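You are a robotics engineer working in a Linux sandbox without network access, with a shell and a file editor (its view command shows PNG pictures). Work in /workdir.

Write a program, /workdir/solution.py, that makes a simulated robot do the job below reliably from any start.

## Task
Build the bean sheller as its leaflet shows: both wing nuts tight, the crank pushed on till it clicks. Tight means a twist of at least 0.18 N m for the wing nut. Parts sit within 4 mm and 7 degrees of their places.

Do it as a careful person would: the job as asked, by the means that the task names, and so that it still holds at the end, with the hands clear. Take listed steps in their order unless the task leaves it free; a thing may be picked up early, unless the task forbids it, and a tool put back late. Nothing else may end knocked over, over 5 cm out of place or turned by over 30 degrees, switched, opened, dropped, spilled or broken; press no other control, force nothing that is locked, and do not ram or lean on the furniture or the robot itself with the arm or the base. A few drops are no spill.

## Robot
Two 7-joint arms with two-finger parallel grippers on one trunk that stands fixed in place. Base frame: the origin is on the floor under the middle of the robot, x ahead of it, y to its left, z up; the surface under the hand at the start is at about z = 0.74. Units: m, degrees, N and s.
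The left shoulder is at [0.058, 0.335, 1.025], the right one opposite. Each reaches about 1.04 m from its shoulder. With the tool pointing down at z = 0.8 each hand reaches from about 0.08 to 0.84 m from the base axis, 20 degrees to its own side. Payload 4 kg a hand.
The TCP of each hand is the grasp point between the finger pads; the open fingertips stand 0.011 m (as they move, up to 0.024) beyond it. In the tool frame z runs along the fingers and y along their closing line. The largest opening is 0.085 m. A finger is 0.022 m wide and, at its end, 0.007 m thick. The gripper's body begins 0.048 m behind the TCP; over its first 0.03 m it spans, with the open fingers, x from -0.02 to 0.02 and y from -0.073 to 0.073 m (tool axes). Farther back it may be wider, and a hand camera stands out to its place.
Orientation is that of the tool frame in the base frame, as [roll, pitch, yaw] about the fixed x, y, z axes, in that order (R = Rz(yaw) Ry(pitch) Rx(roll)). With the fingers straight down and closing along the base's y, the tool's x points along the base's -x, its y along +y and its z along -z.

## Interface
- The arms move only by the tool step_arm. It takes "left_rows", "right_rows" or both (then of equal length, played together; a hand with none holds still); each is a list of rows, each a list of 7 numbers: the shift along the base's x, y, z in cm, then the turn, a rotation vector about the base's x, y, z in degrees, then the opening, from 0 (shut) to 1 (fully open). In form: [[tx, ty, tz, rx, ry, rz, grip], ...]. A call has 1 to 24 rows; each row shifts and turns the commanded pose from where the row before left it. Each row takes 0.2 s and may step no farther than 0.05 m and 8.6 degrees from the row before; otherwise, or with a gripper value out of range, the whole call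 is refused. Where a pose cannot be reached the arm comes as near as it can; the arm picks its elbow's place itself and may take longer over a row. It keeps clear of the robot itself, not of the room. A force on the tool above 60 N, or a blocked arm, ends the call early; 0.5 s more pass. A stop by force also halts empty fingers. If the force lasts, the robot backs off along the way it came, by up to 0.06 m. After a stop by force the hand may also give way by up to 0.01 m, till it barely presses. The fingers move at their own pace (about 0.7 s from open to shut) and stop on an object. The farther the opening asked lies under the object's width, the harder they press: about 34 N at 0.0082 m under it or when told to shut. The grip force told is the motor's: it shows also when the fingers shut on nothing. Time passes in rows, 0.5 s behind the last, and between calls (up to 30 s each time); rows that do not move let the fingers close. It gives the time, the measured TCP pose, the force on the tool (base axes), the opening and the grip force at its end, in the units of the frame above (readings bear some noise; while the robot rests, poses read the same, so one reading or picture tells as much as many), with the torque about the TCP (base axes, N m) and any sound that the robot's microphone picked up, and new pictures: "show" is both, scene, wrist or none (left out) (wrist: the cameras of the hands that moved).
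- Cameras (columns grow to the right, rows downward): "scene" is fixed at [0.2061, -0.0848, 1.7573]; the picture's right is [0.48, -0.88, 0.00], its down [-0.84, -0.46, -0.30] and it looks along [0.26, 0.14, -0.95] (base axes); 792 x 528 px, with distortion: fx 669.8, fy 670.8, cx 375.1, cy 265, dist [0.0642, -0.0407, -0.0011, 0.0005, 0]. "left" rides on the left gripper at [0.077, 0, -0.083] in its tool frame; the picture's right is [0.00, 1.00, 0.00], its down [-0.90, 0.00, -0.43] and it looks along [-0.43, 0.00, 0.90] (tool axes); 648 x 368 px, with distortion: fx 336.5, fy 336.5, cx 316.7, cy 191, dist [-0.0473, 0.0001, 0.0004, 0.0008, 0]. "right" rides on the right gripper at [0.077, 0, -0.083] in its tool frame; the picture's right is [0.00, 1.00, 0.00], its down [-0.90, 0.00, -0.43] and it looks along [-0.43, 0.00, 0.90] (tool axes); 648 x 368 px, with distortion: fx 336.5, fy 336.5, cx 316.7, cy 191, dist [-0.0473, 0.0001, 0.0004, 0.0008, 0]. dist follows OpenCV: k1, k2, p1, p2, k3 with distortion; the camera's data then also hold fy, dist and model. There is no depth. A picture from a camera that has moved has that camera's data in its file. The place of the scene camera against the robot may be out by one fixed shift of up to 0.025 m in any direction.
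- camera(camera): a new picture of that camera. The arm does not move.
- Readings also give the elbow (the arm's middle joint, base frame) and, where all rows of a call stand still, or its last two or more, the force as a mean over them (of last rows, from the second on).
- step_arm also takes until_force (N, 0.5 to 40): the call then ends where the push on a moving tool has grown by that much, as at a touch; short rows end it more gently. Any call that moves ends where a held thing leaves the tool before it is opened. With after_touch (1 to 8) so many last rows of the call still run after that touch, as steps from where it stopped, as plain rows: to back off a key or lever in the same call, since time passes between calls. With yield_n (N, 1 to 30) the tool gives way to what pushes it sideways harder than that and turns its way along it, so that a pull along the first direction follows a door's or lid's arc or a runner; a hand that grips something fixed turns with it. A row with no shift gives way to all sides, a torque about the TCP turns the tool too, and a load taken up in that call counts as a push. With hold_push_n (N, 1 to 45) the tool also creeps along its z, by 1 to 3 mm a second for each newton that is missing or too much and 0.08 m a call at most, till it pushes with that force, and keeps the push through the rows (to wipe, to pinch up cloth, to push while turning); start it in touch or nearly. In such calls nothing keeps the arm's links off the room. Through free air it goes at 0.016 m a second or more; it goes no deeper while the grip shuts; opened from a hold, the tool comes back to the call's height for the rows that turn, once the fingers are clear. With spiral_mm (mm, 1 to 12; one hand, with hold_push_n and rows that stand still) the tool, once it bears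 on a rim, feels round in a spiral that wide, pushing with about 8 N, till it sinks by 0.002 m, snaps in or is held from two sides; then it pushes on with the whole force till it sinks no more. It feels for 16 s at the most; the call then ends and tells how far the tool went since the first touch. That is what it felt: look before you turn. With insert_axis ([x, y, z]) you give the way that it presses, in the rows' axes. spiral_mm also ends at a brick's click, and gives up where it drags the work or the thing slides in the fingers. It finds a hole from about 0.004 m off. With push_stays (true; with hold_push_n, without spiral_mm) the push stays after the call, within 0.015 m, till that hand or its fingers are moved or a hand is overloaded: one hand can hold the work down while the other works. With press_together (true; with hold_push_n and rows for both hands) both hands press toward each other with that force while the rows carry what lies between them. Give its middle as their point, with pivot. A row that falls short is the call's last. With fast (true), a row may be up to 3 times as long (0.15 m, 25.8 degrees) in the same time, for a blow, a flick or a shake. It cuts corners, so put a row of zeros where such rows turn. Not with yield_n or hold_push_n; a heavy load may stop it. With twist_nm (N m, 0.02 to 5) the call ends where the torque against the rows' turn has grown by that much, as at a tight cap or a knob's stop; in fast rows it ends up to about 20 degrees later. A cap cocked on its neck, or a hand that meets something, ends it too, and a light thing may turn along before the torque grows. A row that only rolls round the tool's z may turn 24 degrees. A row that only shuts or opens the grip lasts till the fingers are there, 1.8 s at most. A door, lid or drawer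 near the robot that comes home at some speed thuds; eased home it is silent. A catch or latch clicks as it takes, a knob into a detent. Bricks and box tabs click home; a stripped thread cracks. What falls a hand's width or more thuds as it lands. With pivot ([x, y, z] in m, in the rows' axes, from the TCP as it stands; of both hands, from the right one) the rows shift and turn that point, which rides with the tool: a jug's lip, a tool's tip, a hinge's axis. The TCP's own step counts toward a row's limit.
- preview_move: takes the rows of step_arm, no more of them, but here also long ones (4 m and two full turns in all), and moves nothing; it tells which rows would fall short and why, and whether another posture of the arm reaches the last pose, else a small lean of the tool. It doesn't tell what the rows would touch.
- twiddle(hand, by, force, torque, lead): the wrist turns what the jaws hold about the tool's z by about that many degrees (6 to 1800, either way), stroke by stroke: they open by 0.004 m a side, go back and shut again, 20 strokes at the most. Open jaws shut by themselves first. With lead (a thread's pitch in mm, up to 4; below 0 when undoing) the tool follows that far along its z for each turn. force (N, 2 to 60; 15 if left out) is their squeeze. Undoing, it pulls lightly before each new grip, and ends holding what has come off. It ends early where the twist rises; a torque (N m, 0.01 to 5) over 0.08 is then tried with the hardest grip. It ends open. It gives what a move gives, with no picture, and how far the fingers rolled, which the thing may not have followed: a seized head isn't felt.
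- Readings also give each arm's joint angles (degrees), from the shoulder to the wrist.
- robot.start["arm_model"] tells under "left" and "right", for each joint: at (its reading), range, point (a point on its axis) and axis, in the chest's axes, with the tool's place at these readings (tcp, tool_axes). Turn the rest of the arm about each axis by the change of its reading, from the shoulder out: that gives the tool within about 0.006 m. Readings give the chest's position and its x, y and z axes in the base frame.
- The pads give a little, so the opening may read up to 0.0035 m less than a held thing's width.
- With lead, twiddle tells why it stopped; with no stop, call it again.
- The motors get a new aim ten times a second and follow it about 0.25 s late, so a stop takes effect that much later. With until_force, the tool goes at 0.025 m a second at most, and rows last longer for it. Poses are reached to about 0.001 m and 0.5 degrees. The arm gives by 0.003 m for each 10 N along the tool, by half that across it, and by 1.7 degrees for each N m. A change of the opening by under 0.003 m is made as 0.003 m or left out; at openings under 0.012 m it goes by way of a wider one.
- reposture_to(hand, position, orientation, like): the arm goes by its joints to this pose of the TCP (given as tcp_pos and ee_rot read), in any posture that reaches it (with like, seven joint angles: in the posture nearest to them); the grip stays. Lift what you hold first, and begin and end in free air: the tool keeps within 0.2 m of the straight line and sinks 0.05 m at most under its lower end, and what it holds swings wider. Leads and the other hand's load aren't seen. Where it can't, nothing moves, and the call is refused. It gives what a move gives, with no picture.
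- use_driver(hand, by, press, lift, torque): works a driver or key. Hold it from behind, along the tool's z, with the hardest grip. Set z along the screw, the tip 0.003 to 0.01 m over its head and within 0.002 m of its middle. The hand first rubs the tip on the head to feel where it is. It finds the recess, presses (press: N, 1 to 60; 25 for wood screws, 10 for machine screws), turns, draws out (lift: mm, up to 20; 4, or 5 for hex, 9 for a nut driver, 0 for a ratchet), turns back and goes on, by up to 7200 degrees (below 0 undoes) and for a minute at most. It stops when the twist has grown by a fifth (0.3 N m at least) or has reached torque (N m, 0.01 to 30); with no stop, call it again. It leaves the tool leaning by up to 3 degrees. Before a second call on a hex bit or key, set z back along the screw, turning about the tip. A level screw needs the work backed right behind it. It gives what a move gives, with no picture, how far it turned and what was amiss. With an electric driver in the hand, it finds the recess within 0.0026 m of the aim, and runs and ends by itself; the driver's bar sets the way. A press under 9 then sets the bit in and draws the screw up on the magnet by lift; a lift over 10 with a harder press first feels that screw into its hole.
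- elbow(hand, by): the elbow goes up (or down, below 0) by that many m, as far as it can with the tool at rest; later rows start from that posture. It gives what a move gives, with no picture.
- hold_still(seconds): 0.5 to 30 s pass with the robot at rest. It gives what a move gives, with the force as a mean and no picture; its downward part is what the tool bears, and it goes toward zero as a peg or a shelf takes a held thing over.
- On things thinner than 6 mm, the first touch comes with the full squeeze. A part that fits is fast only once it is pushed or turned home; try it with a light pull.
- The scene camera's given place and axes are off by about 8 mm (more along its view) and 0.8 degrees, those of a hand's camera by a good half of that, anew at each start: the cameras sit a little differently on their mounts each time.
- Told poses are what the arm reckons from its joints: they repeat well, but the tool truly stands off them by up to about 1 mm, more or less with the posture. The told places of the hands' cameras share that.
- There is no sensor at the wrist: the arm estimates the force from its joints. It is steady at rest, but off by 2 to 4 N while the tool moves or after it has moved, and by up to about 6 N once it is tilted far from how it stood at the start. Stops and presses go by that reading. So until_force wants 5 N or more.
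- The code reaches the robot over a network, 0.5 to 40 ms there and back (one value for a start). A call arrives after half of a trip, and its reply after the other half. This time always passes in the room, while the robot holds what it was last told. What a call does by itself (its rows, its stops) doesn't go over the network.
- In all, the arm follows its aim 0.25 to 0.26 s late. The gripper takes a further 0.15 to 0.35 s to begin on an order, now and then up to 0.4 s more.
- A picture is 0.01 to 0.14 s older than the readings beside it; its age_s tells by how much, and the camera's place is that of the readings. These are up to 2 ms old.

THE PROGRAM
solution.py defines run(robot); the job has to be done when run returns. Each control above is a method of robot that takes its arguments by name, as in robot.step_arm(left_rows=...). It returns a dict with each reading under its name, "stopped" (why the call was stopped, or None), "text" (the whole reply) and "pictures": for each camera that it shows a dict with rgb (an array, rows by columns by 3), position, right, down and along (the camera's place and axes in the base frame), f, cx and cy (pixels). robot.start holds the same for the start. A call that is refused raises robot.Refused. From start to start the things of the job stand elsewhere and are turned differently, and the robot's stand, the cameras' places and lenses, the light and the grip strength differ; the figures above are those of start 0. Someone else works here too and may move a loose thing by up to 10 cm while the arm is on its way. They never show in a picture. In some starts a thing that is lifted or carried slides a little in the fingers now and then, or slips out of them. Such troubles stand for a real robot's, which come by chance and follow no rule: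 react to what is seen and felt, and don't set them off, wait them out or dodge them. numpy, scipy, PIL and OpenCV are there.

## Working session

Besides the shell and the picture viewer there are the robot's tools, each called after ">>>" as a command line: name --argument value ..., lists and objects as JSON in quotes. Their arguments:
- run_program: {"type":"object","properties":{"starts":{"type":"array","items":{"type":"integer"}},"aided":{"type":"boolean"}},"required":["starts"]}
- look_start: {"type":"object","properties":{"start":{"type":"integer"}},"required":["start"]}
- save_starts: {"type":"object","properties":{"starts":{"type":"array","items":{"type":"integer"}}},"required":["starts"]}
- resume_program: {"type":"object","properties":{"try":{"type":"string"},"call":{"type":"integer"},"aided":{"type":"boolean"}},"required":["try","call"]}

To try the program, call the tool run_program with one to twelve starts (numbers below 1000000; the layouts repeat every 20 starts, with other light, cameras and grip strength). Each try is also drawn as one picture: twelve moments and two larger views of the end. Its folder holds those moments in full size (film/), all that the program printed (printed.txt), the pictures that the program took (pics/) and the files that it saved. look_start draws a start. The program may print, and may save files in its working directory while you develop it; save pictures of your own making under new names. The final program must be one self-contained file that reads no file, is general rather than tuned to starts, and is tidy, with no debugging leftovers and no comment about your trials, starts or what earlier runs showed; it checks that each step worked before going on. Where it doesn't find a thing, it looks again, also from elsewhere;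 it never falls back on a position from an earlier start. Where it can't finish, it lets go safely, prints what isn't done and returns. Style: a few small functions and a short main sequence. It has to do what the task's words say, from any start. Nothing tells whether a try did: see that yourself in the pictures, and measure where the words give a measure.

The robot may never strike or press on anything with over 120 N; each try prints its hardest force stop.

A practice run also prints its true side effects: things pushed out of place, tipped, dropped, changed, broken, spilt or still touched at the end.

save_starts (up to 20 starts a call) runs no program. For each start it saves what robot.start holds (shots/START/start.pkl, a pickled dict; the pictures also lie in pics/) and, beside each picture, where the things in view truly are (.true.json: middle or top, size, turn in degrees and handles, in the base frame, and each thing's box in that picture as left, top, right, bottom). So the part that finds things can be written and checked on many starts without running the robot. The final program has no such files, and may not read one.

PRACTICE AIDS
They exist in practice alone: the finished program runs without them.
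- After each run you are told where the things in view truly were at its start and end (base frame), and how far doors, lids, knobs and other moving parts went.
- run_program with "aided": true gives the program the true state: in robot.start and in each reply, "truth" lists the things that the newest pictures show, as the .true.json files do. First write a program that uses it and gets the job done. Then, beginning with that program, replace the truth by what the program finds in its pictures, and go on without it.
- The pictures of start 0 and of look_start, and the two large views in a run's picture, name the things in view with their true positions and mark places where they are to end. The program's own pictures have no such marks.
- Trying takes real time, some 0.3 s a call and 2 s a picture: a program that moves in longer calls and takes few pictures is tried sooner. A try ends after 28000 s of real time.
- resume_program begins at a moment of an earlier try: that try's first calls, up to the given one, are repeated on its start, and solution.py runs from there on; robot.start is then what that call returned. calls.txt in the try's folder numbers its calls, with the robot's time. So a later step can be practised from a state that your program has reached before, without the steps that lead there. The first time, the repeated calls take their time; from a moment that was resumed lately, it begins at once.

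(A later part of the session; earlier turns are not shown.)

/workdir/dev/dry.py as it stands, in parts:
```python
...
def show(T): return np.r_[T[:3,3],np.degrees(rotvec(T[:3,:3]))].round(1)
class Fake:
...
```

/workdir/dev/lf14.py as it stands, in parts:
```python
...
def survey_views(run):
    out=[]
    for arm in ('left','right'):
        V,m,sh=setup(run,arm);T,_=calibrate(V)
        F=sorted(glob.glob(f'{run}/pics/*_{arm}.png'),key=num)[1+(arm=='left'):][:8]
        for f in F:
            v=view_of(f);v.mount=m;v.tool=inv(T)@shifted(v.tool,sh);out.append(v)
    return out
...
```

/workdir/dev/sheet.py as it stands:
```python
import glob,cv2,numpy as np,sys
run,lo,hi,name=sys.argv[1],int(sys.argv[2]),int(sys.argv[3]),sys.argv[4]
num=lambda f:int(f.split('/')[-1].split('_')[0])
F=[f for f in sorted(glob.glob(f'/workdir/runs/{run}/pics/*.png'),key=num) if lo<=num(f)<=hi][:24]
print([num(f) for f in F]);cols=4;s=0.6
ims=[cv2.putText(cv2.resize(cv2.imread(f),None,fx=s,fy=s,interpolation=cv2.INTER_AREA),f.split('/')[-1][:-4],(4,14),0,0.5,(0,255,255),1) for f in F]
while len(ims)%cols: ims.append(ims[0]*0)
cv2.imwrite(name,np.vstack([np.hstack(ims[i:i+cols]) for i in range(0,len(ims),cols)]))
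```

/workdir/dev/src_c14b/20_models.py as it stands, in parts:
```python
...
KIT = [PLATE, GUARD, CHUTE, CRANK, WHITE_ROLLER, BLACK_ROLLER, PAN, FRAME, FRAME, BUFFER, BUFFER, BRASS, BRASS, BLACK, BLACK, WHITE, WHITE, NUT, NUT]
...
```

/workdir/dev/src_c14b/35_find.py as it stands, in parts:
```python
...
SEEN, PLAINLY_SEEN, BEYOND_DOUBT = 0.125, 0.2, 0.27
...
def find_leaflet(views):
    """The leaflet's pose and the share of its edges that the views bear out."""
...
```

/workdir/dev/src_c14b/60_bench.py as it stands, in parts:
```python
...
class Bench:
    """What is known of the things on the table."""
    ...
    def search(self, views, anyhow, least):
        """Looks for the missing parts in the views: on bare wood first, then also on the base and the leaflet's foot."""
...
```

>>> run_program --starts '[226,216,201,203,204]'

```text
start 226: the program ran to its end; ended at 3017 s after 1234 calls; force stops 0; side effects: none; picture: runs/045_start226/film.png
truly, at the start (base frame, m): side frame middle [0.673, 0.23, 0.811], turned -90.0 degrees; brass bearing middle [0.656, -0.074, 0.76], turned 163.0 degrees; white bearing middle [0.677, -0.137, 0.767], turned 71.0 degrees; black bearing middle [0.769, -0.186, 0.752], turned 107.0 degrees; red buffer middle [0.638, -0.293, 0.76], turned -90.0 degrees; side frame middle [0.673, 0.29, 0.811], turned -90.0 degrees; brass bearing middle [0.69, -0.252, 0.76], turned -179.0 degrees; white bearing middle [0.767, -0.29, 0.755], turned 36.0 degrees; black bearing middle [0.748, -0.234, 0.752], turned -85.0 degrees; red buffer middle [0.625, -0.13, 0.76], turned -8.0 degrees; black roller middle [0.577, 0.347, 0.772], turned 0.0 degrees; white roller middle [0.507, 0.336, 0.772], turned 0.0 degrees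; feed chute middle [0.77, 0.419, 0.774], turned -145.0 degrees; gear guard middle [0.764, 0.318, 0.795], turned -110.0 degrees; top plate middle [0.433, 0.335, 0.765], turned -90.0 degrees; pod pan middle [0.403, 0.135, 0.765], turned -1.0 degrees
truly, at the end (base frame, m): side frame middle [0.604, -0.023, 0.825], turned 89.0 degrees; black bearing middle [0.606, 0.102, 0.865], turned 89.0 degrees; red buffer middle [0.606, 0.103, 0.876], turned 114.0 degrees; side frame middle [0.605, 0.102, 0.825], turned 90.0 degrees; black roller middle [0.605, 0.054, 0.822], turned -1.0 degrees; white roller middle [0.605, 0.039, 0.853], turned -1.0 degrees; feed chute middle [0.556, 0.039, 0.8], turned -90.0 degrees; gear guard middle [0.605, 0.141, 0.821], turned -90.0 degrees; top plate middle [0.604, 0.039, 0.888], turned 90.0 degrees; pod pan middle [0.671, 0.038, 0.779], turned 90.0 degrees; wing nut middle [0.584, -0.023, 0.902], turned 134.0 degrees; wing nut middle [0.624, 0.101, 0.902], turned 143.0 degrees; sheller crank middle [0.604, -0.078, 0.828], turned -1.0 degrees
The white bearing needs another try: the white bearing is not between the fingers as planned.
The crank needs another try: stopped (right hand): the held thing left the tool; the commanded pose is now the measured one.
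The bean sheller is built: both wing nuts are tight and the crank has clicked on.

start 216: the program ran to its end; ended at 3074 s after 1268 calls; force stops 0; side effects: none; picture: runs/045_start216/film.png
truly, at the start (base frame, m): side frame middle [0.623, 0.28, 0.811], turned -90.0 degrees; brass bearing middle [0.613, -0.038, 0.76], turned -45.0 degrees; white bearing middle [0.7, -0.144, 0.755], turned -42.0 degrees; black bearing middle [0.702, -0.271, 0.752], turned -107.0 degrees; red buffer middle [0.621, -0.251, 0.76], turned -59.0 degrees; side frame middle [0.623, 0.34, 0.811], turned -90.0 degrees; brass bearing middle [0.695, -0.205, 0.748], turned 0.0 degrees; white bearing middle [0.634, -0.106, 0.767], turned -91.0 degrees; black bearing middle [0.587, -0.205, 0.764], turned -27.0 degrees; red buffer middle [0.576, -0.275, 0.76], turned -90.0 degrees; black roller middle [0.528, 0.397, 0.772], turned 0.0 degrees; white roller middle [0.458, 0.386, 0.772], turned 0.0 degrees; feed chute middle [0.626, 0.436, 0.786], turned 11.0 degrees; gear guard middle [0.706, 0.386, 0.795], turned 13.0 degrees; top plate middle [0.383, 0.385, 0.765], turned -90.0 degrees; pod pan middle [0.379, 0.185, 0.765], turned 10.0 degrees
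truly, at the end (base frame, m): side frame middle [0.555, 0.028, 0.825], turned 91.0 degrees; black bearing middle [0.554, 0.152, 0.865], turned -90.0 degrees; side frame middle [0.554, 0.153, 0.825], turned -91.0 degrees; red buffer middle [0.554, 0.152, 0.876], turned 152.0 degrees; black roller middle [0.555, 0.103, 0.822], turned 0.0 degrees; white roller middle [0.554, 0.09, 0.853], turned 0.0 degrees; feed chute middle [0.506, 0.09, 0.8], turned -90.0 degrees; gear guard middle [0.554, 0.19, 0.821], turned -90.0 degrees; top plate middle [0.554, 0.089, 0.888], turned 90.0 degrees; pod pan middle [0.62, 0.089, 0.779], turned -90.0 degrees; wing nut middle [0.534, 0.028, 0.902], turned -40.0 degrees; wing nut middle [0.574, 0.152, 0.902], turned -42.0 degrees; sheller crank middle [0.554, -0.027, 0.828], turned 2.0 degrees
The wing nut needs another try: the wing nut has left the fingers.
The wing nut needs another try: the wing nut has left the fingers.
The bean sheller is built: both wing nuts are tight and the crank has clicked on.

start 201: the program ran to its end; ended at 3488 s after 1397 calls; force stops 0; side effects: none; picture: runs/045_start201/film.png
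truly, at the start (base frame, m): side frame middle [0.573, 0.08, 0.811], turned -90.0 degrees; brass bearing middle [0.551, -0.305, 0.76], turned -34.0 degrees; white bearing middle [0.683, -0.354, 0.755], turned 124.0 degrees; black bearing middle [0.661, -0.452, 0.752], turned 5.0 degrees; red buffer middle [0.672, -0.405, 0.748], turned -98.0 degrees; side frame middle [0.573, 0.14, 0.811], turned -90.0 degrees; brass bearing middle [0.621, -0.365, 0.76], turned -155.0 degrees; white bearing middle [0.552, -0.234, 0.767], turned 4.0 degrees; black bearing middle [0.538, -0.405, 0.764], turned -91.0 degrees; red buffer middle [0.57, -0.462, 0.76], turned 24.0 degrees; black roller middle [0.477, 0.197, 0.772], turned 0.0 degrees; white roller middle [0.407, 0.186, 0.772], turned 0.0 degrees; feed chute middle [0.546, 0.237, 0.786], turned -164.0 degrees; gear guard middle [0.731, 0.303, 0.753], turned 6.0 degrees; top plate middle [0.333, 0.185, 0.765], turned -90.0 degrees; pod pan middle [0.295, -0.171, 0.765], turned 84.0 degrees
truly, at the end (base frame, m): side frame middle [0.505, -0.172, 0.825], turned -89.0 degrees; brass bearing middle [0.505, -0.172, 0.814], turned -89.0 degrees; white bearing middle [0.504, -0.048, 0.837], turned -89.0 degrees; black bearing middle [0.506, -0.172, 0.865], turned -89.0 degrees; red buffer middle [0.506, -0.171, 0.876], turned 75.0 degrees; side frame middle [0.504, -0.048, 0.825], turned -90.0 degrees; brass bearing middle [0.504, -0.047, 0.814], turned -90.0 degrees; white bearing middle [0.505, -0.172, 0.837], turned 91.0 degrees; black bearing middle [0.504, -0.048, 0.865], turned 91.0 degrees; red buffer middle [0.505, -0.048, 0.876], turned -125.0 degrees; black roller middle [0.505, -0.099, 0.822], turned 0.0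 degrees; white roller middle [0.505, -0.109, 0.853], turned 1.0 degrees; feed chute middle [0.456, -0.11, 0.8], turned -90.0 degrees; gear guard middle [0.504, -0.009, 0.821], turned -90.0 degrees; top plate middle [0.505, -0.111, 0.888], turned -90.0 degrees; pod pan middle [0.57, -0.109, 0.779], turned 90.0 degrees
The wing nut needs another try: stopped (right hand): the held thing left the tool; the commanded pose is now the measured one.
The wing nut needs another try: the wing nut is not between the fingers as planned.
The wing nut needs another try: the wing nut is not between the fingers as planned.
The bean sheller is built: both wing nuts are tight and the crank has clicked on.

start 203: the program ran to its end; ended at 4069 s after 1496 calls; force stops 0; side effects: none; picture: runs/045_start203/film.png
truly, at the start (base frame, m): side frame middle [0.623, 0.13, 0.811], turned -90.0 degrees; brass bearing middle [0.616, -0.211, 0.76], turned 86.0 degrees; white bearing middle [0.724, -0.423, 0.755], turned -72.0 degrees; black bearing middle [0.643, -0.4, 0.764], turned -141.0 degrees; red buffer middle [0.577, -0.302, 0.76], turned 131.0 degrees; side frame middle [0.623, 0.19, 0.811], turned -90.0 degrees; brass bearing middle [0.713, -0.37, 0.748], turned -144.0 degrees; white bearing middle [0.702, -0.281, 0.754], turned -54.0 degrees; black bearing middle [0.583, -0.251, 0.764], turned 80.0 degrees; red buffer middle [0.573, -0.411, 0.76], turned -54.0 degrees; black roller middle [0.528, 0.247, 0.772], turned 0.0 degrees; white roller middle [0.458, 0.236, 0.772], turned 0.0 degrees; feed chute middle [0.677, 0.338, 0.786], turned -33.0 degrees; gear guard middle [0.761, 0.252, 0.753], turned -3.0 degrees; top plate middle [0.383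, 0.235, 0.765], turned -90.0 degrees; pod pan middle [0.401, 0.066, 0.765], turned 84.0 degrees
truly, at the end (base frame, m): side frame middle [0.553, -0.124, 0.825], turned 90.0 degrees; brass bearing middle [0.554, -0.124, 0.814], turned 89.0 degrees; white bearing middle [0.555, 0.001, 0.837], turned 89.0 degrees; black bearing middle [0.554, -0.124, 0.865], turned 89.0 degrees; red buffer middle [0.553, -0.124, 0.875], turned 109.0 degrees; side frame middle [0.554, 0.002, 0.825], turned -90.0 degrees; brass bearing middle [0.555, 0.002, 0.814], turned -90.0 degrees; white bearing middle [0.554, -0.123, 0.837], turned 90.0 degrees; black bearing middle [0.555, 0.001, 0.865], turned 90.0 degrees; black roller middle [0.555, -0.049, 0.822], turned 0.0 degrees; white roller middle [0.554, -0.06, 0.853], turned -1.0 degrees; feed chute middle [0.506, -0.061, 0.8], turned -90.0 degrees; gear guard middle [0.554, 0.041, 0.821], turned -90.0 degrees; top plate middle [0.554, -0.062, 0.888], turned 90.0 degrees; pod pan middle [0.621, -0.062, 0.779], turned -90.0 degrees; wing nut middle [0.534, -0.123, 0.902], turned -39.0 degrees
The side frame needs another try: the side frame has left the fingers.
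The brass bearing needs another try: stopped (right hand): the held thing left the tool; the commanded pose is now the measured one.
The red buffer needs another try: stopped (right hand): the held thing left the tool; the commanded pose is now the measured one.
The wing nut needs another try: the wing nut is not between the fingers as planned.
The bean sheller is built: both wing nuts are tight and the crank has clicked on.

start 204: the program ran to its end; ended at 2163 s after 385 calls; force stops 0; side effects: none; picture: runs/045_start204/film.png
truly, at the start (base frame, m): side frame middle [0.573, 0.13, 0.811], turned -90.0 degrees; brass bearing middle [0.643, -0.396, 0.754], turned -119.0 degrees; white bearing middle [0.594, -0.18, 0.767], turned -40.0 degrees; black bearing middle [0.588, -0.365, 0.764], turned -90.0 degrees; red buffer middle [0.596, -0.409, 0.76], turned -104.0 degrees; side frame middle [0.573, 0.19, 0.811], turned -90.0 degrees; brass bearing middle [0.646, -0.318, 0.748], turned 22.0 degrees; white bearing middle [0.543, -0.232, 0.767], turned -56.0 degrees; black bearing middle [0.544, -0.385, 0.764], turned 96.0 degrees; red buffer middle [0.591, -0.259, 0.76], turned -165.0 degrees; black roller middle [0.477, 0.247, 0.772], turned 0.0 degrees; white roller middle [0.407, 0.236, 0.772], turned 0.0 degrees; feed chute middle [0.643, 0.335, 0.774], turned -147.0 degrees; gear guard middle [0.652, 0.225, 0.795], turned -27.0 degrees; top plate middle [0.333, 0.235, 0.765], turned -90.0 degrees; pod pan middle [0.344, -0.099, 0.765], turned 26.0 degrees
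truly, at the end (base frame, m): side frame middle [0.573, 0.13, 0.811], turned -90.0 degrees; brass bearing middle [0.644, -0.396, 0.754], turned -119.0 degrees; white bearing middle [0.594, -0.18, 0.767], turned -40.0 degrees; black bearing middle [0.588, -0.365, 0.764], turned -90.0 degrees; red buffer middle [0.596, -0.409, 0.76], turned -104.0 degrees; side frame middle [0.503, 0.002, 0.825], turned -90.0 degrees; brass bearing middle [0.646, -0.318, 0.748], turned 22.0 degrees; white bearing middle [0.543, -0.232, 0.767], turned -56.0 degrees; black bearing middle [0.544, -0.385, 0.764], turned 96.0 degrees; red buffer middle [0.591, -0.259, 0.76], turned -165.0 degrees; black roller middle [0.477, 0.247, 0.772], turned 0.0 degrees; white roller middle [0.407, 0.236, 0.772], turned 0.0 degrees; feed chute middle [0.643, 0.335, 0.774], turned -147.0 degrees; gear guard middle [0.652, 0.225, 0.795], turned -27.0 degrees; top plate middle [0.333, 0.235, 0.765], turned -90.0 degrees; pod pan middle [0.344, -0.099, 0.765], turned 26.0 degrees
Stopped, because the side frame cannot be found. Not done: side frame, brass bearing, brass bearing, black roller, white bearing, white bearing, white roller, black bearing, black bearing, red buffer, red buffer, pod pan, feed chute, top plate, wing nut, wing nut, gear guard, crank.
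```

```bash
cd /workdir/dev; cp -r ../runs/045_start204 ../keep/; python3 sheet.py 045_start204 0 75 /tmp/a.png; cat shots.py | head -50; cat lf14.py
```

```text
[0, 0, 0, 6, 8, 11, 14, 17, 19, 21, 24, 27, 33, 36, 39, 42, 44, 46, 49, 52, 56, 59, 62, 65]
from tools import *
src('10','20','30','35',g=globals())
KN={k.name:k for k in KIT}
def show(T): return np.r_[T[:3,3],np.degrees(rotvec(T[:3,:3]))].round(2)
def shots(run):
    run=run if run[0]=='/' else '/workdir/runs/'+run
    S=[];f=open(run+'/shots.pkl','rb')
    while True:
        try: S.append(pickle.load(f))
        except EOFError: break
    fs=[p for p in sorted(glob.glob(run+'/pics/*t.png'),key=lambda p:int(os.path.basename(p).split('_')[0]))][-len(S):]
    for s,p in zip(S,fs): s['file']=p
    return {s['n']:s for s in S}
def view(s): return View(loadpic(s['file']),s['tool'],s['mount'],s['width'])
def draw(s,k=1.4,model=True,crop=None):
    v=view(s);im=cv2.resize(v.rgb,None,fx=k,fy=k,interpolation=cv2.INTER_CUBIC)
    items=[(BASE,pose())]+[(KN[n].shape,T) for n,T in s['parts']]+([(KN[s['load']].shape,s['tool']@s['hold'])] if s['load'] else [])
    if model:
        for it in items:
            for p in (v.project(v.edge_points(*it,[o for o in items if o is not it])[0])+.5)*k-.5: cv2.circle(im,(int(p[0]*8),int(p[1]*8)),6,(255,0,255),-1,cv2.LINE_AA,3)
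    if crop: im=im[int(crop[1]*k):int(crop[3]*k),int(crop[0]*k):int(crop[2]*k)].copy()
    cv2.putText(im,str(s['n']),(5,20),0,.7,(255,255,0),2)
    return im
if __name__=='__main__':
    import sys
    a=sys.argv[1:];model='m' in a;a=[x for x in a if x!='m'];ims=[]
    for x in a:
        if '_' in x: S=shots(x)
        else: ims.append(draw(S[max(n for n in S if n<=int(x))],1.2 if len(a)<7 else .8,model))
    sheet(ims,cols=2 if len(a)<7 else 3)
from cal13 import *
def survey_views(run):
    out=[]
    for arm in ('left','right'):
        V,m,sh=setup(run,arm);T,_=calibrate(V)
        F=sorted(glob.glob(f'{run}/pics/*_{arm}.png'),key=num)[1+(arm=='left'):][:8]
        for f in F:
            v=view_of(f);v.mount=m;v.tool=inv(T)@shifted(v.tool,sh);out.append(v)
    return out
def one(run):
    V=survey_views(run);t0=time.time();L,s=find_leaflet(V);return f'{int(run[-3:])%20} {run[-12:]} {show(L)} {s:.2f} {time.time()-t0:.0f}s'
if __name__=='__main__':
    from multiprocessing import Pool
    cv2.setNumThreads(1)
    with Pool(2) as p:
        for t in p.imap(one,[r for r in sorted(glob.glob('/workdir/keep/*')) if not r.endswith('040_start186')]): print(t,flush=True)Traceback (most recent call last):
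  File "/workdir/dev/sheet.py", line 8, in <module>
    cv2.imwrite(name,np.vstack([np.hstack(ims[i:i+cols]) for i in range(0,len(ims),cols)]))
                                ~~~~~~~~~^^^^^^^^^^^^^^^
    return _nx.concatenate(arrs, 1, dtype=dtype, casting=casting)
           ~~~~~~~~~~~~~~~^^^^^^^^^^^^^^^^^^^^^^^^^^^^^^^^^^^^^^^
ValueError: all the input array dimensions except for the concatenation axis must match exactly, but along dimension 0, the array at index 0 has size 317 and the array at index 1 has size 221
```

View /tmp/a.png

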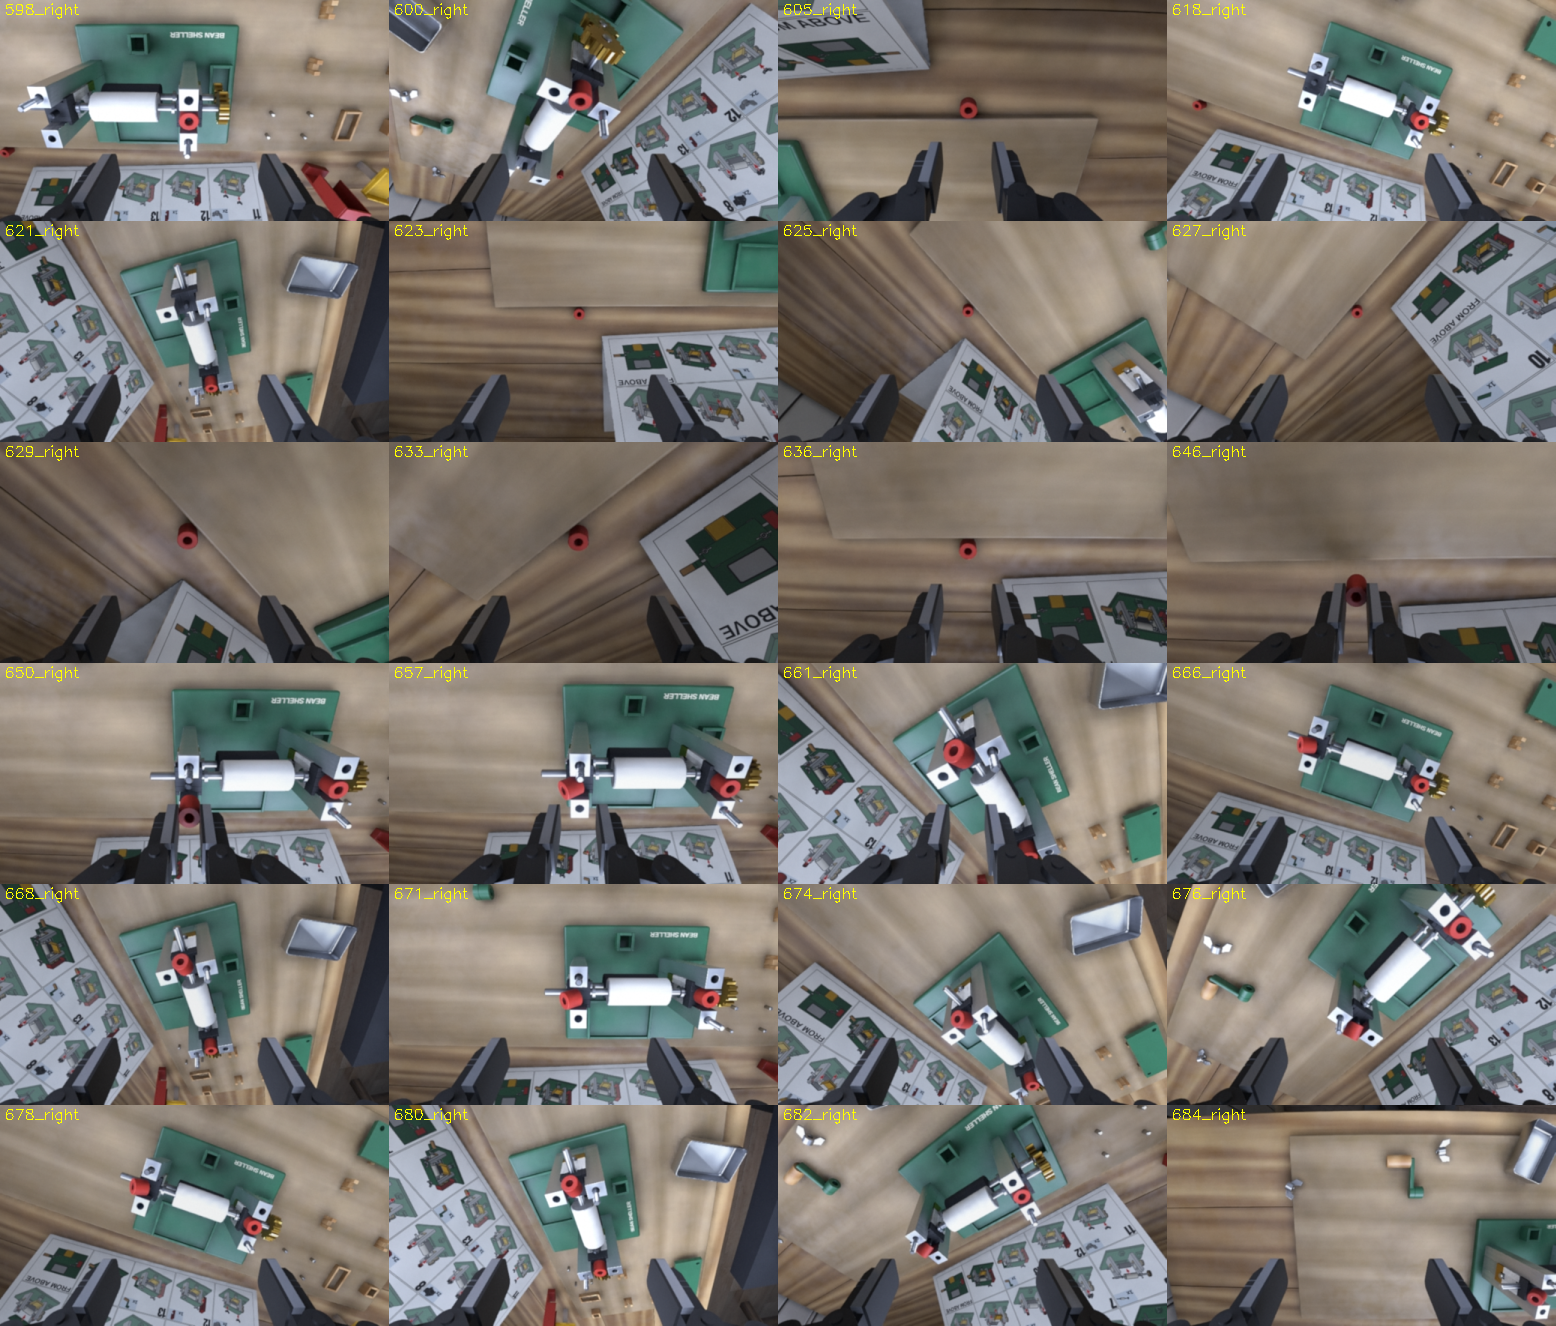

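```bash
cd /workdir/dev; python3 sheet.py 045_start204 1 110 /tmp/a.png; cat > f204.py <<'E'
from lf14 import *
import dry
run='/workdir/keep/045_start204';V=survey_views(run);t=time.time()
L,s=find_leaflet(V);print(show(L),s,time.time()-t,flush=True)
b=Bench(Fake(4));b.leaflet=L;pickle.dump(L,open('/tmp/L204.pkl','wb'))
dry.note=lambda *a:print(*a,round(time.time()-t),flush=True);dry.wrong=lambda *a:''
dry.KIT[:]=dry.KIT[:9]
b.search(V,False,SEEN)
pickle.dump([(p.kind.name,p.T) for p in b.parts],open('/tmp/P204.pkl','wb'))
E
timeout 150 python3 f204.py
```

```text
[6, 8, 11, 14, 17, 19, 21, 24, 27, 33, 36, 39, 42, 44, 46, 49, 52, 56, 59, 62, 65, 70, 73, 76]
[160.8  -2.2 -25.3  -0.1  -0.5   2.3] 0.3863925199801981 6.480874538421631
found top plate [-170.4  293.3   -4.7   -1.1   -0.    -0. ] 0.437040247055159  8
found gear guard [ 150.4  283.6  -25.7   -0.2    0.7 -116.2] 0.2097585470264447  14
found feed chute [136.  398.2 -26.3  -0.1   0.5 -56.8] 0.31217274640596443  23
found crank [-120.1 -185.2   -4.2    0.2    0.3   -0.2] 0.3381855412698595  25
found black roller [-25.8 294.1   6.   -0.1  -0.    0.2] 0.2058504454643876  43
found pod pan [-158.9  -39.2  -13.8    0.4    0.   116.4] 0.21363646420196203  44
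found side frame [ 70.  249.6 -13.7   0.1  -0.2  -2. ] 0.128276389231058  68
found side frame [ 69.9 190.3 -14.1   0.1   0.2   0.1] 0.1377150453543438  88
```

View /tmp/a.png

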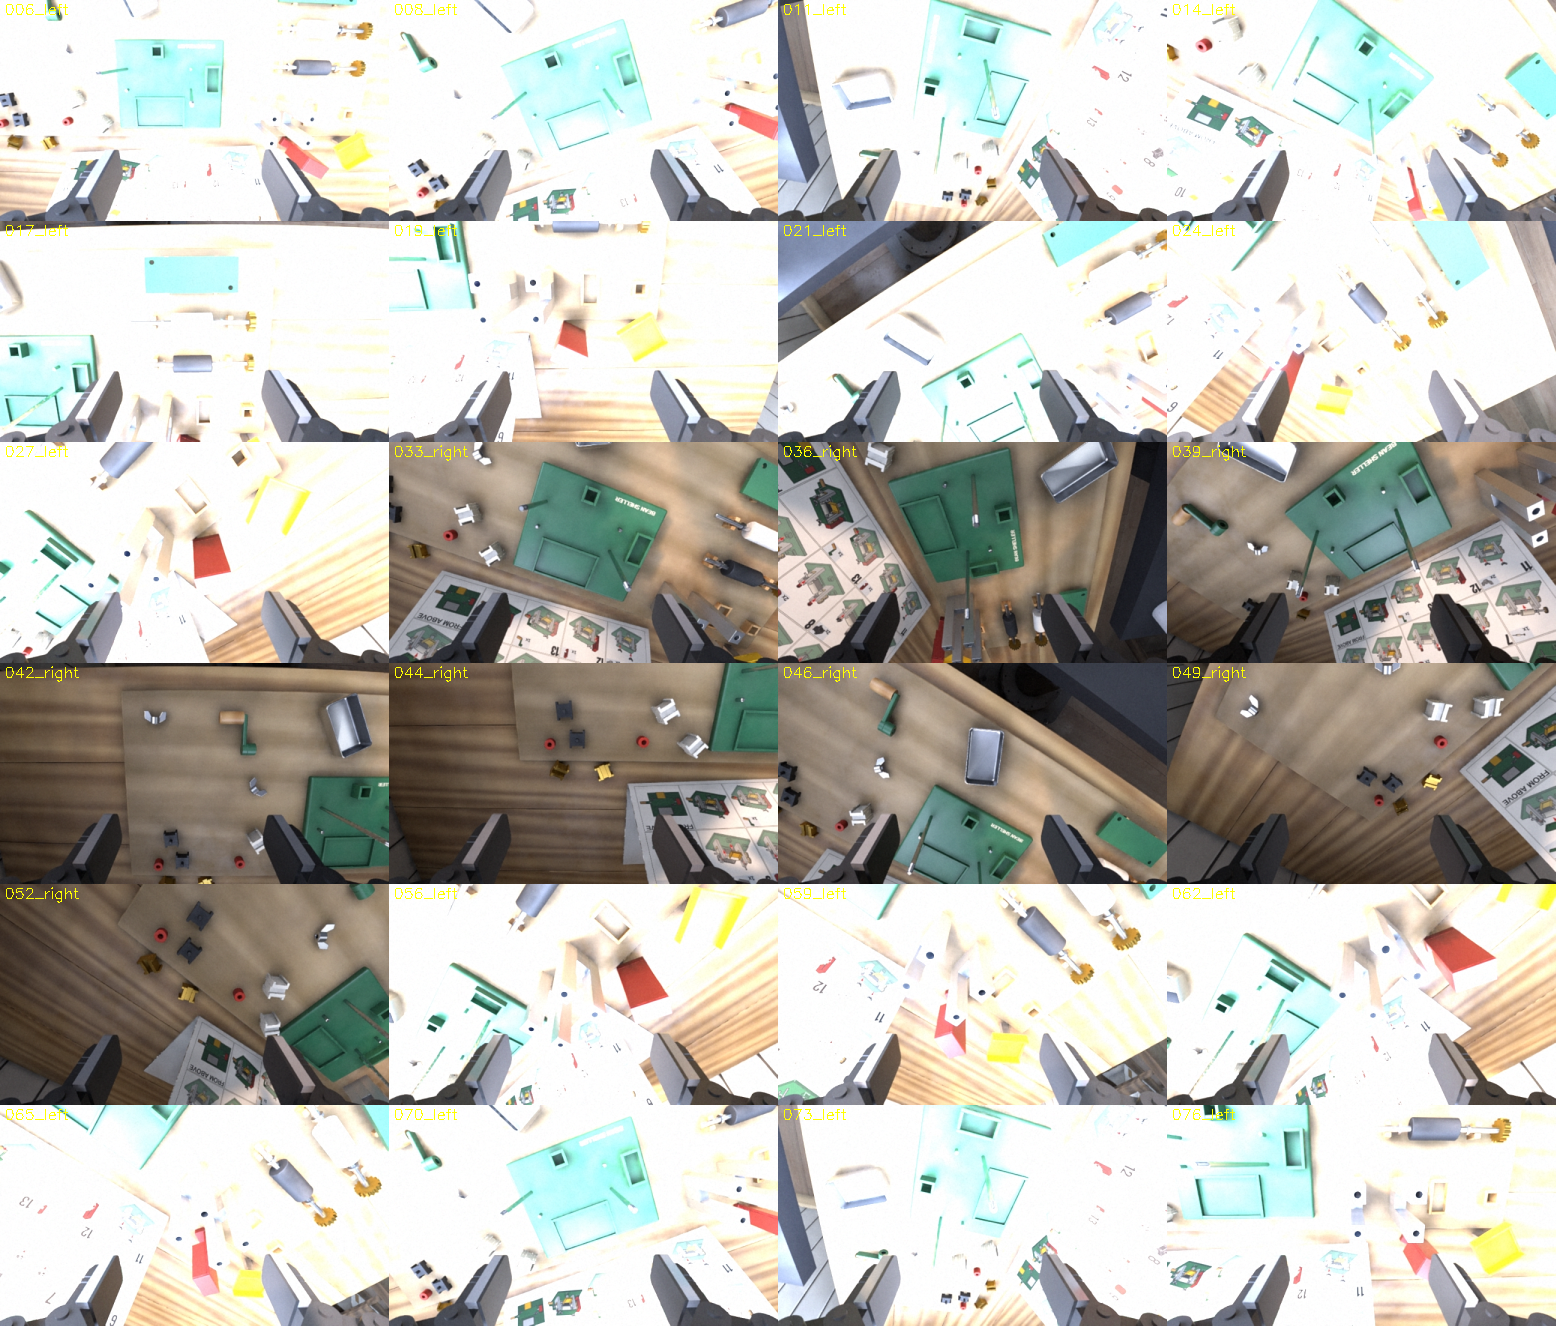

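```bash
cd /workdir; python3 - <<'E'
import glob,cv2,numpy as np,os,time
num=lambda f:int(f.split('/')[-1].split('_')[0])
for r in sorted(set(glob.glob('keep/*')+glob.glob('runs/04[345]*'))):
    out=[]
    for a in ('left','right'):
        F=sorted(glob.glob(f'{r}/pics/*_{a}.png'),key=num)[:9]
        s=[cv2.erode(np.uint8(cv2.imread(f).min(2)>238),np.ones((5,5))).mean() for f in F]
        if s: out.append(f'{a} {s[0]:.2f} {np.mean(s[1:]):.2f} {np.max(s):.2f}')
    if out: print(r,int(r.split('start')[1])%20,*out)
for r in sorted(glob.glob('runs/04[0235]*')):
    t=[os.path.getmtime(f) for f in glob.glob(r+'/**',recursive=True) if os.path.isfile(f)]
    print(r,time.strftime('%H:%M',time.gmtime(min(t))),time.strftime('%H:%M',time.gmtime(max(t))))
E
cd dev; python3 sheet.py 045_start204 111 200 /tmp/a.png
```

```text
keep/039_start161 1 left 0.00 0.00 0.00 right 0.00 0.00 0.00
keep/039_start164 4 left 0.00 0.00 0.01 right 0.00 0.00 0.01
keep/039_start166 6 left 0.00 0.00 0.01 right 0.00 0.00 0.00
keep/039_start168 8 left 0.00 0.00 0.01 right 0.00 0.00 0.01
keep/039_start171 11 left 0.00 0.00 0.00 right 0.00 0.00 0.00
keep/039_start174 14 left 0.00 0.01 0.01 right 0.00 0.00 0.02
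keep/039_start177 17 left 0.00 0.00 0.01 right 0.00 0.00 0.00
keep/040_start186 6 left 0.01 0.00 0.01 right 0.00 nan 0.00
keep/040_start189 9 left 0.00 0.00 0.00 right 0.00 0.00 0.00
keep/040_start191 11 left 0.00 0.00 0.01 right 0.01 0.00 0.01
keep/040_start193 13 left 0.00 0.01 0.02 right 0.01 0.01 0.03
keep/040_start195 15 left 0.00 0.00 0.01 right 0.00 0.00 0.00
keep/040_start196 16 left 0.01 0.02 0.04 right 0.01 0.00 0.02
keep/040_start198 18 left 0.00 0.00 0.01 right 0.00 0.00 0.00
keep/040_start199 19 left 0.00 0.00 0.01 right 0.00 0.00 0.01
keep/042_start166 6 left 0.00 0.00 0.01 right 0.00 0.00 0.00
keep/042_start171 11 left 0.00 0.00 0.01 right 0.00 0.00 0.00
keep/042_start186 6 left 0.01 0.01 0.01 right 0.00 0.00 0.00
keep/042_start189 9 left 0.00 0.00 0.00 right 0.00 0.00 0.00
keep/043_start200 0 left 0.01 0.00 0.01 right 0.00 0.00 0.00
keep/043_start206 6 left 0.00 0.00 0.01 right 0.00 0.00 0.00
keep/045_start204 4 left 0.56 0.55 0.59 right 0.01 0.00 0.01
runs/043_start200 0 left 0.01 0.00 0.01 right 0.00 0.00 0.00
runs/043_start202 2 left 0.00 0.00 0.01 right 0.00 0.00 0.00
runs/043_start206 6 left 0.00 0.00 0.01 right 0.00 0.00 0.00
runs/043_start209 9 left 0.00 0.00 0.00 right 0.00 0.00 0.00
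runs/043_start211 11 left 0.00 0.00 0.01 right 0.00 0.00 0.00
runs/043_start214 14 left 0.00 0.00 0.00 right 0.00 0.00 0.01
runs/045_start201 1 left 0.00 0.00 0.01 right 0.00 0.00 0.00
runs/045_start203 3 left 0.00 0.00 0.01 right 0.00 0.00 0.01
runs/045_start204 4 left 0.56 0.55 0.59 right 0.01 0.00 0.01
runs/045_start216 16 left 0.01 0.00 0.01 right 0.01 0.02 0.07
runs/045_start226 6 left 0.00 0.00 0.01 right 0.00 0.00 0.00
runs/040_start186 00:00 00:06
runs/040_start189 00:00 01:30
runs/040_start191 00:00 01:32
runs/040_start193 00:00 01:07
runs/040_start195 00:00 01:14
runs/040_start196 00:00 01:10
runs/040_start198 00:00 01:12
runs/040_start199 00:00 01:09
runs/042_start166 00:00 03:40
runs/042_start171 00:00 03:41
runs/042_start186 00:00 03:22
runs/042_start189 00:00 03:30
runs/043_start200 00:00 05:00
runs/043_start202 00:00 05:18
runs/043_start206 00:00 04:52
runs/043_start209 00:00 05:23
runs/043_start211 00:00 05:36
runs/043_start214 00:00 05:39
runs/045_start201 00:00 07:33
runs/045_start203 00:00 07:40
runs/045_start204 00:00 07:23
runs/045_start216 00:00 07:19
runs/045_start226 00:00 07:19
[111, 113, 115, 118, 120, 125, 128, 130, 136, 138, 141, 147, 156, 161, 175, 179, 181, 183, 186, 191, 194, 196]
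numpy/_core/fromnumeric.py:3860: RuntimeWarning: Mean of empty slice.
  return _methods._mean(a, axis=axis, dtype=dtype,
numpy/_core/_methods.py:144: RuntimeWarning: invalid value encountered in scalar divide
  ret = ret.dtype.type(ret / rcount)
```

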